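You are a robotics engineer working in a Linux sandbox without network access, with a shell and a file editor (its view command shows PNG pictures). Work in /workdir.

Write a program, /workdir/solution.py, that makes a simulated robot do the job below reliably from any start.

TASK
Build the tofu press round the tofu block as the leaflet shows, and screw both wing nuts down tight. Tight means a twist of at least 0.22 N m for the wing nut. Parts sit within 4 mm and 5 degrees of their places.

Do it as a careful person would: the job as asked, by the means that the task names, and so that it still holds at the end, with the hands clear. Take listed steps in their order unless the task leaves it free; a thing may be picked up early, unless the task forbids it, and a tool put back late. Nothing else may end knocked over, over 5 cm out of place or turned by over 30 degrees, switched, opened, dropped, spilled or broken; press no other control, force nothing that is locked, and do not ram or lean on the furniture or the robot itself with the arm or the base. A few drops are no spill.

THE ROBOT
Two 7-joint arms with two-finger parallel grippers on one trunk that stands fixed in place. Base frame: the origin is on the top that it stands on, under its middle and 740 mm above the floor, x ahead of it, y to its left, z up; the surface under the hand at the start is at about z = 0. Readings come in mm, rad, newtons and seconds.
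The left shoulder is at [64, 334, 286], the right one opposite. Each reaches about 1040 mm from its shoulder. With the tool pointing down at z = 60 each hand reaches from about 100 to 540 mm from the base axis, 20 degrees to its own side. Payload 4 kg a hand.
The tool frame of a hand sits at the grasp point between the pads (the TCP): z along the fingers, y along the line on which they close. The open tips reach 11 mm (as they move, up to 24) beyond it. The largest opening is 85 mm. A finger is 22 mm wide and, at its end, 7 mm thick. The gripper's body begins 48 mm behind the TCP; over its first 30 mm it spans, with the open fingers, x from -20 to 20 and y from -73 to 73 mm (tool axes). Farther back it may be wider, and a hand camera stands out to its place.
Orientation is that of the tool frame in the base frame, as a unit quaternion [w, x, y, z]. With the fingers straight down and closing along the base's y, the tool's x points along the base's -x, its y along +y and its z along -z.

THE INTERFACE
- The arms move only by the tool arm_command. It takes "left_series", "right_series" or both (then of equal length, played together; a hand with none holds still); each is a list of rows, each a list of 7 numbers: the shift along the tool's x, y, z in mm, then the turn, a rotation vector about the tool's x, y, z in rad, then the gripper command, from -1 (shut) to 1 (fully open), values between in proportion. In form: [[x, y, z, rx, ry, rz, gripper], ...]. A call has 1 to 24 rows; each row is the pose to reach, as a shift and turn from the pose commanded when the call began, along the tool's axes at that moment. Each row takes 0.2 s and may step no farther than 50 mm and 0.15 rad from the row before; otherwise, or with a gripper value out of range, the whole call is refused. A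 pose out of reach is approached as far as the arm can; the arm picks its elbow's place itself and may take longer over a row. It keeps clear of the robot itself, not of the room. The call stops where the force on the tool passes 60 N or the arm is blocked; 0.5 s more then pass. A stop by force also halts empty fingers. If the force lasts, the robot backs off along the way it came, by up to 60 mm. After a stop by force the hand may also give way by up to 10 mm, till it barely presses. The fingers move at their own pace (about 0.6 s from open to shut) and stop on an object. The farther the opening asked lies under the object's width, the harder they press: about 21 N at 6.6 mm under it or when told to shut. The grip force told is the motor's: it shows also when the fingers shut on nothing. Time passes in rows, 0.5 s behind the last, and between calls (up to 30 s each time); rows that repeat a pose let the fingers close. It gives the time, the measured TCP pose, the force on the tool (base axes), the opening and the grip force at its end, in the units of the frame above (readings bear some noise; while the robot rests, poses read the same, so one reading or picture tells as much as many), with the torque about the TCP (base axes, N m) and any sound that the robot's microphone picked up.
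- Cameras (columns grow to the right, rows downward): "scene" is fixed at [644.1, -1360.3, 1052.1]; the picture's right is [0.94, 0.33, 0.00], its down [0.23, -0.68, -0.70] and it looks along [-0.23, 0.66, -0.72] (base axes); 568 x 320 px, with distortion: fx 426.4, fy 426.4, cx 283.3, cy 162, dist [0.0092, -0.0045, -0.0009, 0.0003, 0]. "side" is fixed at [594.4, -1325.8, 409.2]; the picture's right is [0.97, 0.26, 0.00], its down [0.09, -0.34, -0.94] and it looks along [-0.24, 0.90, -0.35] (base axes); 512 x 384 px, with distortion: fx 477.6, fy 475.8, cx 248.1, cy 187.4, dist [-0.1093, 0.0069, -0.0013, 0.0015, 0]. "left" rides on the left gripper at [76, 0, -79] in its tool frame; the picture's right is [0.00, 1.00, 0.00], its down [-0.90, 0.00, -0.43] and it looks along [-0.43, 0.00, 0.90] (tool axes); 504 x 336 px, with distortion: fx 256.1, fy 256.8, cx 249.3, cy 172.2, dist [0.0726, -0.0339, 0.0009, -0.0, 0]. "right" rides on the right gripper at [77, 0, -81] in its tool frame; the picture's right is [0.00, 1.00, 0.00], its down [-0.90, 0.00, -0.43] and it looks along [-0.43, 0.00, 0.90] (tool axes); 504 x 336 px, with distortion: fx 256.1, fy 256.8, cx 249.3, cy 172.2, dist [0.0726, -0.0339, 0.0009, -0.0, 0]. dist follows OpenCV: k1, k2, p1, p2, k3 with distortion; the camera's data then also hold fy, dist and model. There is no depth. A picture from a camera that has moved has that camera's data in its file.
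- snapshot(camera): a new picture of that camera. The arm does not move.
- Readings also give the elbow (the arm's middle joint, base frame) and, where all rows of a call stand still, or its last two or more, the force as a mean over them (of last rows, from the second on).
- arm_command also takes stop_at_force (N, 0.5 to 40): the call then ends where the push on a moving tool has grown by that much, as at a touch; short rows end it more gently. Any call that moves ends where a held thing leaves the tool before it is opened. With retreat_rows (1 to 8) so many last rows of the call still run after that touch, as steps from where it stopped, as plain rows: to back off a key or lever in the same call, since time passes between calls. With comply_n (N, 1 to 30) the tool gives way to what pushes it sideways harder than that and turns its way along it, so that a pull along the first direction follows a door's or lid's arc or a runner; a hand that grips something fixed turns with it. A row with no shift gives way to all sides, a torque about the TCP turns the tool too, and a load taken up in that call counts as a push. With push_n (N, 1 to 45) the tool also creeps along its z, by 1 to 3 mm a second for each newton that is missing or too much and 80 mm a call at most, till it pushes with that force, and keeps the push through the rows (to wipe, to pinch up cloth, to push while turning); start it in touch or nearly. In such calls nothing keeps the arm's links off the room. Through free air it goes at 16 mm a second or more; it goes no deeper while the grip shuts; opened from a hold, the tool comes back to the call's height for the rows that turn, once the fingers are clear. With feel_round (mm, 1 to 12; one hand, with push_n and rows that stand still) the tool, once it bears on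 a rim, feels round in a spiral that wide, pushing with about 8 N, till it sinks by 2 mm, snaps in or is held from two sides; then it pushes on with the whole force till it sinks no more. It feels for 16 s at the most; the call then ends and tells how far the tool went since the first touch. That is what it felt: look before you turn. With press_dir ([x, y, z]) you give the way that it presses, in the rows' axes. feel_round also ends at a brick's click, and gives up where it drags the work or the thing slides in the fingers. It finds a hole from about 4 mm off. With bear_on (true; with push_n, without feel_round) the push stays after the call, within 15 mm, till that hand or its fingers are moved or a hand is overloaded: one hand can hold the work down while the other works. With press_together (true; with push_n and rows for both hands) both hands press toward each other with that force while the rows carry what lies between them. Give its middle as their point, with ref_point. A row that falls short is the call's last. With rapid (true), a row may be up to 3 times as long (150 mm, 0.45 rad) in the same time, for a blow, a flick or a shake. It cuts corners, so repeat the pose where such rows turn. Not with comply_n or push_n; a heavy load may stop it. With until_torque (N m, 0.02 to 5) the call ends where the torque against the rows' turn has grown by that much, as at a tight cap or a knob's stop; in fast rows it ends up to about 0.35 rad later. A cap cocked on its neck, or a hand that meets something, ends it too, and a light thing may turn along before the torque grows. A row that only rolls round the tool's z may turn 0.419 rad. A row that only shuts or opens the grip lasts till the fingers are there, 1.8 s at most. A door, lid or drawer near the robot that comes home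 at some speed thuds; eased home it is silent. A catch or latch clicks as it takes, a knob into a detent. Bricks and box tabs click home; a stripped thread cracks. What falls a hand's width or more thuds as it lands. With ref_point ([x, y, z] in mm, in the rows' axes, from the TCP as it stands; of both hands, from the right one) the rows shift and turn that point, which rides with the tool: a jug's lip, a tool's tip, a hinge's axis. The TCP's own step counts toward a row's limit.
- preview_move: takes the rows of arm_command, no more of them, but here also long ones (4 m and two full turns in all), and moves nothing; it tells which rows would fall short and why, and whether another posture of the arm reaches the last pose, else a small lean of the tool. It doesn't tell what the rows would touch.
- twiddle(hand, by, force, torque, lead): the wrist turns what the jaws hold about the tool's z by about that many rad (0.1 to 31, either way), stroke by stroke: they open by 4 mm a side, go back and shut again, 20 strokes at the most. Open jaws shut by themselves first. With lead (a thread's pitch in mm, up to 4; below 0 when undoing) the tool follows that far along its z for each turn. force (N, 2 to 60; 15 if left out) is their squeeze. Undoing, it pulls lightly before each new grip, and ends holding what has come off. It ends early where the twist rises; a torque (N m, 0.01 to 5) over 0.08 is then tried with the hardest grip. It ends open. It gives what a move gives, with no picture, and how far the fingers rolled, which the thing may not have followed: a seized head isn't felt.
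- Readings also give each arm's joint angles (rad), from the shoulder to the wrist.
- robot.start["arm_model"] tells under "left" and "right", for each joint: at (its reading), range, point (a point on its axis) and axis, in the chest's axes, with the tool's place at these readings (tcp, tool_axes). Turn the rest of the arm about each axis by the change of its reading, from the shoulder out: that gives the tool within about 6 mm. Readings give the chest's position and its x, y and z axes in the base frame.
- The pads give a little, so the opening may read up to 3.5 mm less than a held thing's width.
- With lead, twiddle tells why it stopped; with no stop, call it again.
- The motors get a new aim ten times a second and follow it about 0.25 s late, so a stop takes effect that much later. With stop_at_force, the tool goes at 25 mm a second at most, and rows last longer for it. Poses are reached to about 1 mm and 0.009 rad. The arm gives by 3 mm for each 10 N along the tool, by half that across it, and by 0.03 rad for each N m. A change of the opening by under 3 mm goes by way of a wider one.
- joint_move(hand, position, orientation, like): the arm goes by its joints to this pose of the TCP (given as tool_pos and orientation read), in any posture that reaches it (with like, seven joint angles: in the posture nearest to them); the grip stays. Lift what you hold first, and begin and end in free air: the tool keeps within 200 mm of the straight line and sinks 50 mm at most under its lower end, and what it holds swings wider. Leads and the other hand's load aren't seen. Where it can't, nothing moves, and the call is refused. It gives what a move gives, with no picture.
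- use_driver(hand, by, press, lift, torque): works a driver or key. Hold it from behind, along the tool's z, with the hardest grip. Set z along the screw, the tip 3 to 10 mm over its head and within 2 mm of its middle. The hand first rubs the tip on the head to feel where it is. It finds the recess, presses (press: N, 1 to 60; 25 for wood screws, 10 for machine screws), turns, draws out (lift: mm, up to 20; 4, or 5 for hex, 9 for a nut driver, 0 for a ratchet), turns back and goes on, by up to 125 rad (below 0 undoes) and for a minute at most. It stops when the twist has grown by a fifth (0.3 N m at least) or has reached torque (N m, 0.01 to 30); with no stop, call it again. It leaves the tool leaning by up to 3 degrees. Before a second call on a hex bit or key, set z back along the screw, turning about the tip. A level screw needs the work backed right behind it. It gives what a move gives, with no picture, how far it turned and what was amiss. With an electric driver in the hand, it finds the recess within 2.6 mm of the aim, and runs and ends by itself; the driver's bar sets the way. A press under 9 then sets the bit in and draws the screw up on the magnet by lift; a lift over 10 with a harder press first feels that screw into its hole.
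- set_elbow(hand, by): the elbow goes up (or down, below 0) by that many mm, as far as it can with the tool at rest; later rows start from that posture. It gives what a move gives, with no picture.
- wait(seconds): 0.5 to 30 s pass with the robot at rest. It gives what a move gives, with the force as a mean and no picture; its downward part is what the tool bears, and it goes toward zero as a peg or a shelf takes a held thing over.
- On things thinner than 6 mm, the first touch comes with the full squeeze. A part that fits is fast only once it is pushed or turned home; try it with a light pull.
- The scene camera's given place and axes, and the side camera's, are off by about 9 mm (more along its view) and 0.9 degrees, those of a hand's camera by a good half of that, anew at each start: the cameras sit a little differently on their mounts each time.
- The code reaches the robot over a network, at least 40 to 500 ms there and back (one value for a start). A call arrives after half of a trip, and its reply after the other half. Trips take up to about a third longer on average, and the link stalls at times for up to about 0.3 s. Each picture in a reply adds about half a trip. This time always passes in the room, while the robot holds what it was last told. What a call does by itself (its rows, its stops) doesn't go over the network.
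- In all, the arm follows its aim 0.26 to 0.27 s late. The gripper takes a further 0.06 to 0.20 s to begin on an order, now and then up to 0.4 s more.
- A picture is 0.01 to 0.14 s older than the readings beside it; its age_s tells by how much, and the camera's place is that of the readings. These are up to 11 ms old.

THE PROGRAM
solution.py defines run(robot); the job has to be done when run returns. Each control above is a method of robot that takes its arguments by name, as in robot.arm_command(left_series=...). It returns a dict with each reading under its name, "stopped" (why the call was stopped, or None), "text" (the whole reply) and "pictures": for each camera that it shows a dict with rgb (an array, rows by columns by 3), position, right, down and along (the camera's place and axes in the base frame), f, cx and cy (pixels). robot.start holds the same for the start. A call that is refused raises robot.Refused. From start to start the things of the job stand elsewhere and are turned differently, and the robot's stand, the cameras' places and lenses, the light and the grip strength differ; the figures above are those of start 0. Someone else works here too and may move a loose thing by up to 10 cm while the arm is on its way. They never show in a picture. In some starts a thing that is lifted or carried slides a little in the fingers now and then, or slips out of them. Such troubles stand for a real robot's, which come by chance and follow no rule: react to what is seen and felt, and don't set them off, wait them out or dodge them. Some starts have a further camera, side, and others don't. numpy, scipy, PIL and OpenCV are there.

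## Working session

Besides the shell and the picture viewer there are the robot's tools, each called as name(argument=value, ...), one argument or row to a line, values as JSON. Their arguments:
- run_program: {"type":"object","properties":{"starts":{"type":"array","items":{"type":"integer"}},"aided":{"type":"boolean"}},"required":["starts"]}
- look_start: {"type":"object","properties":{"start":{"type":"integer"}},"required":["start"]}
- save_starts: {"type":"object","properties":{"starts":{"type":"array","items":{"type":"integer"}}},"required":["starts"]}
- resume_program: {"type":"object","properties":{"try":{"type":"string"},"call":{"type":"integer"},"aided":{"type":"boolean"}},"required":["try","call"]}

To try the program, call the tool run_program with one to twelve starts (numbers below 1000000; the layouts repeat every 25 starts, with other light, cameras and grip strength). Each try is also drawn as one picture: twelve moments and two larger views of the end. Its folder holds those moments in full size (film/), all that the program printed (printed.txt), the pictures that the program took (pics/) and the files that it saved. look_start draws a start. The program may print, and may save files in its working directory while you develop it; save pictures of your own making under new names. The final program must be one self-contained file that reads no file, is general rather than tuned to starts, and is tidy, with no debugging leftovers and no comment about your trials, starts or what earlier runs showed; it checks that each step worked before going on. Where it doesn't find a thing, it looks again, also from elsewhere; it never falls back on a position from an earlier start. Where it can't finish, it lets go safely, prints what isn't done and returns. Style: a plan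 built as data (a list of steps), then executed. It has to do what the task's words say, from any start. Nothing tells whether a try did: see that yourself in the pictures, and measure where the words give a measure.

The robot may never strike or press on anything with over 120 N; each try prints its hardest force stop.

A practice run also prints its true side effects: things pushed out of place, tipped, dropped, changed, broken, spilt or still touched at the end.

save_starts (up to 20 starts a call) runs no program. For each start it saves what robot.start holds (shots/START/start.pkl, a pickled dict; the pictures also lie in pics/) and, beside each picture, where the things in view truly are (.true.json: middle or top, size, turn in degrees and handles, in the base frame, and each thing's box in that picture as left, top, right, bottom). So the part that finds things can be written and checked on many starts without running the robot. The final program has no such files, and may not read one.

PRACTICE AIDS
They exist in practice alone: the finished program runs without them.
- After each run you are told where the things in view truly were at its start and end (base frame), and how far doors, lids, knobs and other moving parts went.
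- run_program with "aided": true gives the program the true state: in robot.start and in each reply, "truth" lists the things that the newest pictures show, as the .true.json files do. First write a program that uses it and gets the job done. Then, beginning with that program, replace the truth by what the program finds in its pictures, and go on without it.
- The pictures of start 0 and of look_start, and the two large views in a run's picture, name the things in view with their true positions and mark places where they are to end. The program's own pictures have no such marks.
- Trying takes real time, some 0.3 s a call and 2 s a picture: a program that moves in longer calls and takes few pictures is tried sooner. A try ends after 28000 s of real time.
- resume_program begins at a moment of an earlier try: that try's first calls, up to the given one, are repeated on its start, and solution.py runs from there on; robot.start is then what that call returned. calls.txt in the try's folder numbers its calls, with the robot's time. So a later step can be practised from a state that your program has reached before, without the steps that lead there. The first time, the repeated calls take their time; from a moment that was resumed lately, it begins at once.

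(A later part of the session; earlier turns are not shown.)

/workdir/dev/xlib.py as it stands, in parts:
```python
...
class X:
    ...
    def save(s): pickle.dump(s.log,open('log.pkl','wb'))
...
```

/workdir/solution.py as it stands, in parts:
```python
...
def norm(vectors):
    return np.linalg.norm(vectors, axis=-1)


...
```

run_program(
  starts=[977,978,980,981,983,985,987,989,990,991,992,994],
)

```text
start 977: the program ran to its end; ended at 1214 s after 534 calls; force stops 0; side effects: none; picture: runs/059_start977/film.png
truly, at the start (base frame, mm): drain board middle [280.0, 259.0, 8.0], turned -161.0 degrees; tofu block middle [350.0, -562.0, 22.0], turned -19.0 degrees; long side board middle [366.0, -351.0, 43.0], turned -4.0 degrees; long side board middle [413.0, -355.0, 43.0], turned -4.0 degrees; short end board middle [270.0, -344.0, 40.0], turned -4.0 degrees; short end board middle [318.0, -348.0, 40.0], turned -4.0 degrees; pressing lid middle [186.0, -337.0, 20.0], turned -94.0 degrees; cross bar middle [339.0, 115.0, 8.0], turned 10.0 degrees; wing nut middle [196.0, -151.0, 11.0], turned -129.0 degrees; wing nut middle [217.0, 4.0, 11.0], turned -166.0 degrees; press base middle [370.0, -100.0, 71.0], turned -90.0 degrees; tofu press leaflet middle [580.0, -64.0, 133.0], turned -92.0 degrees; oblong saucer middle [350.0, -562.0, 5.0], turned -16.0 degrees; board stand middle [342.0, -349.0, 8.0], turned -94.0 degrees
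truly, at the end (base frame, mm): drain board middle [370.0, -99.0, 30.0], turned 90.0 degrees; tofu block middle [369.0, -100.0, 56.0], turned 90.0 degrees; long side board middle [405.0, -99.0, 53.0], turned 0.0 degrees; long side board middle [333.0, -99.0, 53.0], turned 0.0 degrees; short end board middle [369.0, -38.0, 56.0], turned 90.0 degrees; short end board middle [369.0, -161.0, 56.0], turned -90.0 degrees; pressing lid middle [369.0, -99.0, 94.0], turned -90.0 degrees; cross bar middle [369.0, -100.0, 122.0], turned -90.0 degrees; wing nut middle [369.0, -199.0, 140.0], turned -148.0 degrees; wing nut middle [369.0, -1.0, 140.0], turned 66.0 degrees
lay the lid on the tofu: the left arm refused a move: it found no way there; nothing moved
The press is built and both wing nuts are tight.

start 978: the program ran to its end; ended at 1196 s after 510 calls; force stops 0; side effects: none; picture: runs/059_start978/film.png
truly, at the start (base frame, mm): drain board middle [180.0, 66.0, 8.0], turned -83.0 degrees; tofu block middle [549.0, -578.0, 22.0], turned 64.0 degrees; long side board middle [487.0, -340.0, 43.0], turned 48.0 degrees; long side board middle [519.0, -304.0, 43.0], turned 48.0 degrees; short end board middle [423.0, -411.0, 40.0], turned 48.0 degrees; short end board middle [455.0, -375.0, 40.0], turned 48.0 degrees; pressing lid middle [225.0, -473.0, 20.0], turned 113.0 degrees; cross bar middle [31.0, -179.0, 8.0], turned -162.0 degrees; wing nut middle [153.0, -300.0, 11.0], turned -137.0 degrees; wing nut middle [528.0, -194.0, 11.0], turned 18.0 degrees; oblong saucer middle [549.0, -578.0, 5.0], turned 67.0 degrees; tofu press leaflet middle [579.0, 3.0, 133.0], turned -46.0 degrees; board stand middle [471.0, -358.0,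 8.0], turned -42.0 degrees; press base middle [332.0, -163.0, 71.0], turned -45.0 degrees
truly, at the end (base frame, mm): drain board middle [332.0, -163.0, 30.0], turned -45.0 degrees; tofu block middle [332.0, -163.0, 56.0], turned 135.0 degrees; long side board middle [306.0, -189.0, 53.0], turned 45.0 degrees; long side board middle [357.0, -138.0, 53.0], turned 45.0 degrees; short end board middle [288.0, -120.0, 56.0], turned 135.0 degrees; short end board middle [375.0, -207.0, 56.0], turned -45.0 degrees; pressing lid middle [332.0, -163.0, 94.0], turned 135.0 degrees; cross bar middle [332.0, -164.0, 122.0], turned 135.0 degrees; wing nut middle [262.0, -93.0, 140.0], turned -163.0 degrees; wing nut middle [402.0, -233.0, 140.0], turned -102.0 degrees
The press is built and both wing nuts are tight.

start 980: the program ran to its end; ended at 1312 s after 546 calls; force stops 0; side effects: none; picture: runs/059_start980/film.png
truly, at the start (base frame, mm): drain board middle [349.0, 323.0, 8.0], turned 21.0 degrees; tofu block middle [280.0, -441.0, 22.0], turned -7.0 degrees; long side board middle [337.0, -242.0, 43.0], turned -4.0 degrees; long side board middle [385.0, -245.0, 43.0], turned -4.0 degrees; short end board middle [241.0, -236.0, 40.0], turned -4.0 degrees; short end board middle [289.0, -239.0, 40.0], turned -4.0 degrees; pressing lid middle [246.0, -17.0, 20.0], turned -93.0 degrees; cross bar middle [118.0, 85.0, 8.0], turned 179.0 degrees; wing nut middle [128.0, -78.0, 11.0], turned 153.0 degrees; wing nut middle [489.0, -28.0, 11.0], turned 112.0 degrees; press base middle [370.0, 0.0, 71.0], turned -90.0 degrees; tofu press leaflet middle [632.0, -27.0, 133.0], turned -86.0 degrees; board stand middle [313.0, -240.0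, 8.0], turned -94.0 degrees; oblong saucer middle [280.0, -441.0, 5.0], turned -4.0 degrees
truly, at the end (base frame, mm): drain board middle [370.0, -1.0, 30.0], turned -90.0 degrees; tofu block middle [370.0, 0.0, 56.0], turned 90.0 degrees; long side board middle [333.0, 0.0, 53.0], turned 0.0 degrees; long side board middle [405.0, -1.0, 53.0], turned 0.0 degrees; short end board middle [370.0, 61.0, 56.0], turned -90.0 degrees; short end board middle [369.0, -62.0, 56.0], turned -90.0 degrees; pressing lid middle [369.0, -1.0, 94.0], turned -91.0 degrees; cross bar middle [370.0, -2.0, 122.0], turned 90.0 degrees; wing nut middle [370.0, 98.0, 140.0], turned 153.0 degrees; wing nut middle [369.0, -100.0, 140.0], turned 32.0 degrees
slide the cross bar over the rods: the cross bar does not show under the hand
The press is built and both wing nuts are tight.

start 981: the program ran to its end; ended at 1242 s after 516 calls; force stops 0; side effects: none; picture: runs/059_start981/film.png
truly, at the start (base frame, mm): drain board middle [425.0, 310.0, 8.0], turned -147.0 degrees; tofu block middle [427.0, -437.0, 22.0], turned 19.0 degrees; long side board middle [335.0, -245.0, 43.0], turned -4.0 degrees; long side board middle [382.0, -248.0, 43.0], turned -4.0 degrees; short end board middle [239.0, -238.0, 40.0], turned -4.0 degrees; short end board middle [287.0, -241.0, 40.0], turned -4.0 degrees; pressing lid middle [233.0, -65.0, 20.0], turned 89.0 degrees; cross bar middle [348.0, 192.0, 8.0], turned -7.0 degrees; wing nut middle [107.0, 11.0, 11.0], turned -21.0 degrees; wing nut middle [78.0, 65.0, 11.0], turned -164.0 degrees; press base middle [370.0, 0.0, 71.0], turned -90.0 degrees; tofu press leaflet middle [633.0, -106.0, 133.0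], turned -93.0 degrees; board stand middle [311.0, -243.0, 8.0], turned -94.0 degrees; oblong saucer middle [427.0, -437.0, 5.0], turned 22.0 degrees
truly, at the end (base frame, mm): drain board middle [369.0, 0.0, 30.0], turned 90.0 degrees; tofu block middle [370.0, 0.0, 56.0], turned 90.0 degrees; long side board middle [333.0, 0.0, 53.0], turned 0.0 degrees; long side board middle [405.0, 0.0, 53.0], turned 0.0 degrees; short end board middle [369.0, 60.0, 56.0], turned -90.0 degrees; short end board middle [369.0, -61.0, 56.0], turned -90.0 degrees; pressing lid middle [369.0, -1.0, 94.0], turned 90.0 degrees; cross bar middle [370.0, 1.0, 122.0], turned 90.0 degrees; wing nut middle [369.0, -99.0, 140.0], turned 94.0 degrees; wing nut middle [369.0, 99.0, 140.0], turned 117.0 degrees
slide the cross bar over the rods: the cross bar does not show under the hand
slide the cross bar over the rods: the cross bar had to be drawn into the open first
The press is built and both wing nuts are tight.

start 983: the program ran to its end; ended at 1324 s after 534 calls; force stops 0; side effects: none; picture: runs/059_start983/film.png
truly, at the start (base frame, mm): drain board middle [112.0, 78.0, 8.0], turned -74.0 degrees; tofu block middle [394.0, -510.0, 18.0], turned -50.0 degrees; long side board middle [560.0, -271.0, 43.0], turned 55.0 degrees; long side board middle [588.0, -231.0, 43.0], turned 55.0 degrees; short end board middle [505.0, -349.0, 40.0], turned 55.0 degrees; short end board middle [533.0, -310.0, 40.0], turned 55.0 degrees; pressing lid middle [268.0, -361.0, 20.0], turned -59.0 degrees; cross bar middle [200.0, -25.0, 8.0], turned 44.0 degrees; wing nut middle [176.0, -143.0, 11.0], turned 9.0 degrees; wing nut middle [288.0, -243.0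, 11.0], turned -89.0 degrees; tofu press leaflet middle [527.0, 92.0, 133.0], turned -37.0 degrees; press base middle [368.0, -127.0, 71.0], turned -45.0 degrees; board stand middle [547.0, -290.0, 8.0], turned -35.0 degrees; oblong saucer middle [619.0, -463.0, 5.0], turned 45.0 degrees
truly, at the end (base frame, mm): drain board middle [367.0, -127.0, 30.0], turned -45.0 degrees; tofu block middle [367.0, -127.0, 56.0], turned -45.0 degrees; long side board middle [342.0, -152.0, 53.0], turned 45.0 degrees; long side board middle [393.0, -101.0, 53.0], turned 45.0 degrees; short end board middle [324.0, -83.0, 56.0], turned 135.0 degrees; short end board middle [411.0, -169.0, 56.0], turned 135.0 degrees; pressing lid middle [367.0, -126.0, 94.0], turned -45.0 degrees; cross bar middle [368.0, -127.0, 122.0], turned -45.0 degrees; wing nut middle [297.0, -57.0, 140.0], turned -71.0 degrees; wing nut middle [437.0, -197.0, 140.0], turned -160.0 degrees
slide the cross bar over the rods: the cross bar does not show under the hand
The press is built and both wing nuts are tight.

start 985: the program ran to its end; ended at 1242 s after 493 calls; force stops 0; side effects: none; picture: runs/059_start985/film.png
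truly, at the start (base frame, mm): drain board middle [239.0, 39.0, 8.0], turned 50.0 degrees; tofu block middle [734.0, -558.0, 22.0], turned 59.0 degrees; long side board middle [585.0, -410.0, 43.0], turned 46.0 degrees; long side board middle [618.0, -375.0, 43.0], turned 46.0 degrees; short end board middle [518.0, -479.0, 40.0], turned 46.0 degrees; short end board middle [551.0, -444.0, 40.0], turned 46.0 degrees; pressing lid middle [341.0, -489.0, 20.0], turned 121.0 degrees; cross bar middle [281.0, -111.0, 8.0], turned 48.0 degrees; wing nut middle [165.0, -224.0, 11.0], turned 81.0 degrees; wing nut middle [242.0, -347.0, 11.0], turned 63.0 degrees; board stand middle [568.0, -427.0, 8.0], turned -44.0 degrees; press base middle [403.0, -233.0, 71.0], turned -45.0 degrees; tofu press leaflet middle [640.0, -110.0, 133.0], turned -44.0 degrees; oblong saucer middle [734.0, -558.0, 5.0], turned 62.0 degrees
truly, at the end (base frame, mm): drain board middle [403.0, -233.0, 30.0], turned -45.0 degrees; tofu block middle [403.0, -233.0, 56.0], turned 134.0 degrees; long side board middle [377.0, -259.0, 53.0], turned 45.0 degrees; long side board middle [429.0, -209.0, 53.0], turned 45.0 degrees; short end board middle [361.0, -190.0, 56.0], turned 135.0 degrees; short end board middle [446.0, -277.0, 56.0], turned -45.0 degrees; pressing lid middle [403.0, -233.0, 94.0], turned 135.0 degrees; cross bar middle [402.0, -233.0, 122.0], turned 135.0 degrees; wing nut middle [333.0, -163.0, 140.0], turned 48.0 degrees; wing nut middle [472.0, -304.0, 140.0], turned -72.0 degrees
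set the drain board on the dowels: the drain board slipped out of the fingers
The press is built and both wing nuts are tight.

start 987: the program ran to its end; ended at 1272 s after 532 calls; force stops 0; side effects: none; picture: runs/059_start987/film.png
truly, at the start (base frame, mm): drain board middle [164.0, -47.0, 8.0], turned 25.0 degrees; tofu block middle [273.0, -583.0, 18.0], turned -111.0 degrees; long side board middle [559.0, -425.0, 43.0], turned 45.0 degrees; long side board middle [593.0, -391.0, 43.0], turned 45.0 degrees; short end board middle [491.0, -493.0, 40.0], turned 45.0 degrees; short end board middle [525.0, -459.0, 40.0], turned 45.0 degrees; pressing lid middle [225.0, -454.0, 20.0], turned 57.0 degrees; cross bar middle [195.0, -184.0, 8.0], turned 50.0 degrees; wing nut middle [443.0, -259.0, 11.0], turned 147.0 degrees; wing nut middle [155.0, -341.0, 11.0], turned -5.0 degrees; tofu press leaflet middle [534.0, -117.0, 133.0], turned -40.0 degrees; oblong saucer middle [583.0, -640.0, 5.0], turned 45.0 degrees; board stand middle [542.0, -442.0, 8.0], turned -45.0 degrees; press base middle [332.0, -304.0, 71.0], turned -45.0 degrees
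truly, at the end (base frame, mm): drain board middle [333.0, -304.0, 30.0], turned -45.0 degrees; tofu block middle [334.0, -303.0, 56.0], turned -45.0 degrees; long side board middle [357.0, -278.0, 53.0], turned 45.0 degrees; long side board middle [306.0, -329.0, 53.0], turned 45.0 degrees; short end board middle [375.0, -347.0, 56.0], turned -45.0 degrees; short end board middle [289.0, -261.0, 56.0], turned 135.0 degrees; pressing lid middle [332.0, -303.0, 94.0], turned 135.0 degrees; cross bar middle [332.0, -303.0, 122.0], turned 135.0 degrees; wing nut middle [402.0, -374.0, 140.0], turned 79.0 degrees; wing nut middle [262.0, -234.0, 140.0], turned -135.0 degrees
lay the lid on the tofu: the pressing lid slipped out of the fingers
The press is built and both wing nuts are tight.

start 989: the program ran to its end; ended at 1332 s after 493 calls; force stops 0; side effects: none; picture: runs/059_start989/film.png
truly, at the start (base frame, mm): drain board middle [188.0, -28.0, 8.0], turned -61.0 degrees; tofu block middle [365.0, -532.0, 18.0], turned -58.0 degrees; long side board middle [589.0, -396.0, 43.0], turned 42.0 degrees; long side board middle [625.0, -364.0, 43.0], turned 42.0 degrees; short end board middle [517.0, -459.0, 40.0], turned 42.0 degrees; short end board middle [553.0, -428.0, 40.0], turned 42.0 degrees; pressing lid middle [391.0, -316.0, 20.0], turned -47.0 degrees; cross bar middle [151.0, -142.0, 8.0], turned -28.0 degrees; wing nut middle [285.0, -409.0, 11.0], turned 103.0 degrees; wing nut middle [328.0, -33.0, 11.0], turned -37.0 degrees; tofu press leaflet middle [547.0, 54.0, 133.0], turned -34.0 degrees; board stand middle [571.0, -412.0, 8.0], turned -48.0 degrees; press base middle [438.0, -198.0, 71.0], turned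 -45.0 degrees; oblong saucer middle [690.0, -534.0, 5.0], turned 45.0 degrees
truly, at the end (base frame, mm): drain board middle [439.0, -198.0, 30.0], turned -45.0 degrees; tofu block middle [439.0, -198.0, 56.0], turned -45.0 degrees; long side board middle [413.0, -223.0, 53.0], turned 45.0 degrees; long side board middle [463.0, -172.0, 53.0], turned 45.0 degrees; short end board middle [394.0, -155.0, 56.0], turned 135.0 degrees; short end board middle [482.0, -241.0, 56.0], turned 135.0 degrees; pressing lid middle [438.0, -198.0, 94.0], turned -45.0 degrees; cross bar middle [438.0, -199.0, 122.0], turned -45.0 degrees; wing nut middle [508.0, -268.0, 140.0], turned 77.0 degrees; wing nut middle [368.0, -128.0, 140.0], turned -132.0 degrees
The press is built and both wing nuts are tight.

start 990: the program ran to its end; ended at 1202 s after 511 calls; force stops 0; side effects: none; picture: runs/059_start990/film.png
truly, at the start (base frame, mm): drain board middle [695.0, 160.0, 8.0], turned -38.0 degrees; tofu block middle [204.0, 79.0, 22.0], turned -90.0 degrees; long side board middle [408.0, -38.0, 43.0], turned -82.0 degrees; long side board middle [415.0, -85.0, 43.0], turned -82.0 degrees; short end board middle [396.0, 57.0, 40.0], turned -82.0 degrees; short end board middle [402.0, 10.0, 40.0], turned -82.0 degrees; pressing lid middle [534.0, 216.0, 20.0], turned -41.0 degrees; cross bar middle [838.0, 15.0, 8.0], turned -72.0 degrees; wing nut middle [841.0, 189.0, 11.0], turned 166.0 degrees; wing nut middle [598.0, 97.0, 11.0], turned -124.0 degrees; board stand middle [405.0, -14.0, 8.0], turned -172.0 degrees; tofu press leaflet middle [682.0, -254.0, 133.0], turned 178.0 degrees; press base middle [650.0, -20.0, 71.0],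 turned -180.0 degrees; oblong saucer middle [204.0, 79.0, 5.0], turned -87.0 degrees
truly, at the end (base frame, mm): drain board middle [651.0, -20.0, 30.0], turned 0.0 degrees; tofu block middle [651.0, -20.0, 56.0], turned 180.0 degrees; long side board middle [651.0, 17.0, 53.0], turned -90.0 degrees; long side board middle [650.0, -55.0, 53.0], turned -90.0 degrees; short end board middle [711.0, -19.0, 56.0], turned 180.0 degrees; short end board middle [590.0, -19.0, 56.0], turned 0.0 degrees; pressing lid middle [651.0, -20.0, 94.0], turned 0.0 degrees; cross bar middle [651.0, -20.0, 122.0], turned -1.0 degrees; wing nut middle [749.0, -20.0, 140.0], turned 124.0 degrees; wing nut middle [551.0, -19.0, 140.0], turned -117.0 degrees
The press is built and both wing nuts are tight.

start 991: the program ran to its end; ended at 1425 s after 575 calls; force stops 0; side effects: none; picture: runs/059_start991/film.png
truly, at the start (base frame, mm): drain board middle [200.0, 125.0, 8.0], turned 149.0 degrees; tofu block middle [626.0, -504.0, 22.0], turned 46.0 degrees; long side board middle [526.0, -330.0, 43.0], turned 47.0 degrees; long side board middle [559.0, -295.0, 43.0], turned 47.0 degrees; short end board middle [461.0, -400.0, 40.0], turned 47.0 degrees; short end board middle [493.0, -365.0, 40.0], turned 47.0 degrees; pressing lid middle [258.0, -485.0, 20.0], turned 19.0 degrees; cross bar middle [208.0, -26.0, 8.0], turned 40.0 degrees; wing nut middle [181.0, -243.0, 11.0], turned 161.0 degrees; wing nut middle [187.0, -348.0, 11.0], turned -163.0 degrees; tofu press leaflet middle [567.0, -78.0, 133.0], turned -40.0 degrees; oblong saucer middle [626.0, -504.0, 5.0], turned 49.0 degrees; board stand middle [510.0, -347.0, 8.0], turned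 -43.0 degrees; press base middle [332.0, -163.0, 71.0], turned -45.0 degrees
truly, at the end (base frame, mm): drain board middle [333.0, -162.0, 30.0], turned 135.0 degrees; tofu block middle [334.0, -162.0, 56.0], turned 135.0 degrees; long side board middle [307.0, -188.0, 53.0], turned 45.0 degrees; long side board middle [358.0, -137.0, 53.0], turned 45.0 degrees; short end board middle [290.0, -119.0, 56.0], turned 135.0 degrees; short end board middle [376.0, -206.0, 56.0], turned -45.0 degrees; pressing lid middle [332.0, -162.0, 94.0], turned -45.0 degrees; cross bar middle [332.0, -163.0, 122.0], turned -45.0 degrees; wing nut middle [262.0, -93.0, 140.0], turned 105.0 degrees; wing nut middle [402.0, -233.0, 140.0], turned 138.0 degrees
put the first wing nut on its rod: the wing nut slipped out of the fingers
put the first wing nut on its rod: the wing nut slipped out of the fingers
The press is built and both wing nuts are tight.

start 992: the program ran to its end; ended at 1441 s after 542 calls; force stops 0; side effects: none; picture: runs/059_start992/film.png
truly, at the start (base frame, mm): drain board middle [205.0, -40.0, 8.0], turned 63.0 degrees; tofu block middle [649.0, -619.0, 22.0], turned 70.0 degrees; long side board middle [628.0, -337.0, 43.0], turned 44.0 degrees; long side board middle [662.0, -303.0, 43.0], turned 44.0 degrees; short end board middle [559.0, -404.0, 40.0], turned 44.0 degrees; short end board middle [593.0, -370.0, 40.0], turned 44.0 degrees; pressing lid middle [283.0, -376.0, 20.0], turned -111.0 degrees; cross bar middle [284.0, -117.0, 8.0], turned -129.0 degrees; wing nut middle [271.0, -255.0, 11.0], turned -37.0 degrees; wing nut middle [164.0, -310.0, 11.0], turned -156.0 degrees; tofu press leaflet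 middle [568.0, -11.0, 133.0], turned -46.0 degrees; press base middle [403.0, -233.0, 71.0], turned -45.0 degrees; oblong saucer middle [649.0, -619.0, 5.0], turned 73.0 degrees
truly, at the end (base frame, mm): drain board middle [402.0, -233.0, 30.0], turned 135.0 degrees; tofu block middle [403.0, -233.0, 56.0], turned 135.0 degrees; long side board middle [428.0, -207.0, 53.0], turned 45.0 degrees; long side board middle [377.0, -258.0, 53.0], turned 45.0 degrees; short end board middle [445.0, -276.0, 56.0], turned -45.0 degrees; short end board middle [360.0, -189.0, 56.0], turned 135.0 degrees; pressing lid middle [403.0, -233.0, 94.0], turned -45.0 degrees; cross bar middle [402.0, -232.0, 122.0], turned -45.0 degrees; wing nut middle [473.0, -303.0, 140.0], turned 139.0 degrees; wing nut middle [333.0, -163.0, 140.0], turned 136.0 degrees
put the second wing nut on its rod: the wing nut does not show under the hand
The press is built and both wing nuts are tight.

start 994: the program ran to its end; ended at 1494 s after 583 calls; force stops 0; side effects: none; picture: runs/059_start994/film.png
truly, at the start (base frame, mm): drain board middle [339.0, 214.0, 8.0], turned 160.0 degrees; tofu block middle [339.0, -512.0, 18.0], turned 160.0 degrees; long side board middle [385.0, -240.0, 43.0], turned -1.0 degrees; long side board middle [433.0, -242.0, 43.0], turned -1.0 degrees; short end board middle [289.0, -238.0, 40.0], turned -1.0 degrees; short end board middle [337.0, -239.0, 40.0], turned -1.0 degrees; pressing lid middle [179.0, -137.0, 20.0], turned 34.0 degrees; cross bar middle [137.0, 141.0, 8.0], turned -167.0 degrees; wing nut middle [200.0, 250.0, 11.0], turned -114.0 degrees; wing nut middle [265.0, 11.0, 11.0], turned 36.0 degrees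; tofu press leaflet middle [589.0, 38.0, 133.0], turned -91.0 degrees; press base middle [370.0, 0.0, 71.0], turned -90.0 degrees; board stand middle [361.0, -240.0, 8.0], turned -91.0 degrees; oblong saucer middle [310.0, -415.0, 5.0], turned 0.0 degrees
truly, at the end (base frame, mm): drain board middle [369.0, 1.0, 30.0], turned 90.0 degrees; tofu block middle [370.0, 1.0, 56.0], turned -90.0 degrees; long side board middle [405.0, 1.0, 53.0], turned 0.0 degrees; long side board middle [333.0, 1.0, 53.0], turned 0.0 degrees; short end board middle [369.0, 61.0, 56.0], turned -90.0 degrees; short end board middle [369.0, -60.0, 56.0], turned 90.0 degrees; pressing lid middle [369.0, 1.0, 94.0], turned 90.0 degrees; cross bar middle [370.0, 1.0, 122.0], turned 90.0 degrees; wing nut middle [369.0, 99.0, 140.0], turned -174.0 degrees; wing nut middle [370.0, -99.0, 140.0], turned -26.0 degrees
lay the tofu on the drain board: the tofu block does not show under the hand
The press is built and both wing nuts are tight.
```

```bash
cd /workdir; md5sum solution.py dev/final_v13.py runs/059_start977/solution.py; python3 - <<'E'
import numpy as np, glob
from PIL import Image
D={977:((370,-100,-90),[370,-99,369,-100,405,-99,333,-99,369,-38,369,-161,369,-99,369,-100,369,-199,369,-1]),
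978:((332,-163,-45),[332,-163,332,-163,306,-189,357,-138,288,-120,375,-207,332,-163,332,-164,262,-93,402,-233]),
980:((370,0,-90),[370,-1,370,0,333,0,405,-1,370,61,369,-62,369,-1,370,-2,370,98,369,-100]),
981:((370,0,-90),[369,0,370,0,333,0,405,0,369,60,369,-61,369,-1,370,1,369,-99,369,99]),
983:((368,-127,-45),[367,-127,367,-127,342,-152,393,-101,324,-83,411,-169,367,-126,368,-127,297,-57,437,-197]),
985:((403,-233,-45),[403,-233,403,-233,377,-259,429,-209,361,-190,446,-277,403,-233,402,-233,333,-163,472,-304]),
987:((332,-304,-45),[333,-304,334,-303,357,-278,306,-329,375,-347,289,-261,332,-303,332,-303,402,-374,262,-234]),
989:((438,-198,-45),[439,-198,439,-198,413,-223,463,-172,394,-155,482,-241,438,-198,438,-199,508,-268,368,-128]),
990:((650,-20,180),[651,-20,651,-20,651,17,650,-55,711,-19,590,-19,651,-20,651,-20,749,-20,551,-19]),
991:((332,-163,-45),[333,-162,334,-162,307,-188,358,-137,290,-119,376,-206,332,-162,332,-163,262,-93,402,-233]),
992:((403,-233,-45),[402,-233,403,-233,428,-207,377,-258,445,-276,360,-189,403,-233,402,-232,473,-303,333,-163]),
994:((370,0,-90),[369,1,370,1,405,1,333,1,369,61,369,-60,369,1,370,1,369,99,370,-99])}
seat=np.array([(0,0),(0,0),(0,36),(0,36),(61,0),(61,0),(0,0),(0,0),(99,0),(99,0)])
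for k,((x,y,a),p) in D.items():
    a=np.radians(a);r=(np.reshape(p,(-1,2))-(x,y))@np.array([[np.cos(a),-np.sin(a)],[np.sin(a),np.cos(a)]])
    print(k,np.linalg.norm(abs(r)-seat,axis=1).max().round(1),end=' | ')
ims=[Image.open(sorted(glob.glob(f'runs/059_start{k}/film/*.png'))[-1]).convert('RGB').resize((480,270)) for k in D]
s=Image.new('RGB',(1440,1080))
for i,m in enumerate(ims): s.paste(m,((i%3)*480,(i//3)*270))
s.save('pics/ends.png')
E
```

```text
d363f825d0638d753b76fa4f724273a7  solution.py
d363f825d0638d753b76fa4f724273a7  dev/final_v13.py
d363f825d0638d753b76fa4f724273a7  runs/059_start977/solution.py
977 1.4 | 978 1.0 | 980 2.0 | 981 1.4 | 983 1.4 | 985 1.6 | 987 2.2 | 989 1.0 | 990 1.4 | 991 2.2 | 992 1.4 | 994 1.4 | 
```

View /workdir/pics/ends.png

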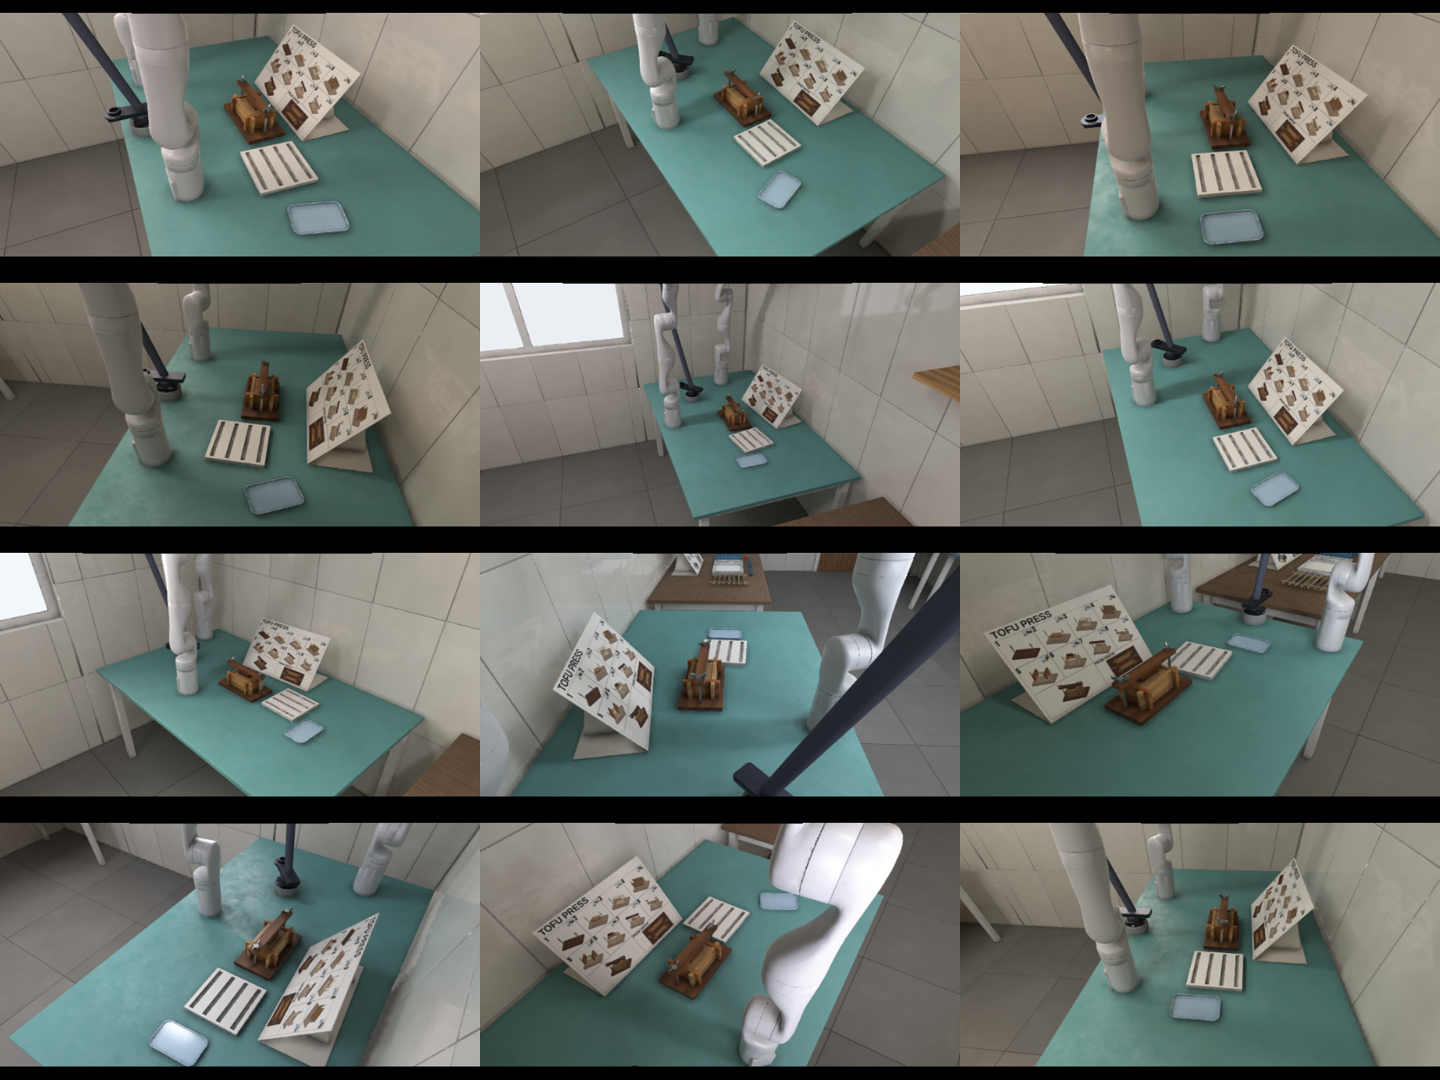

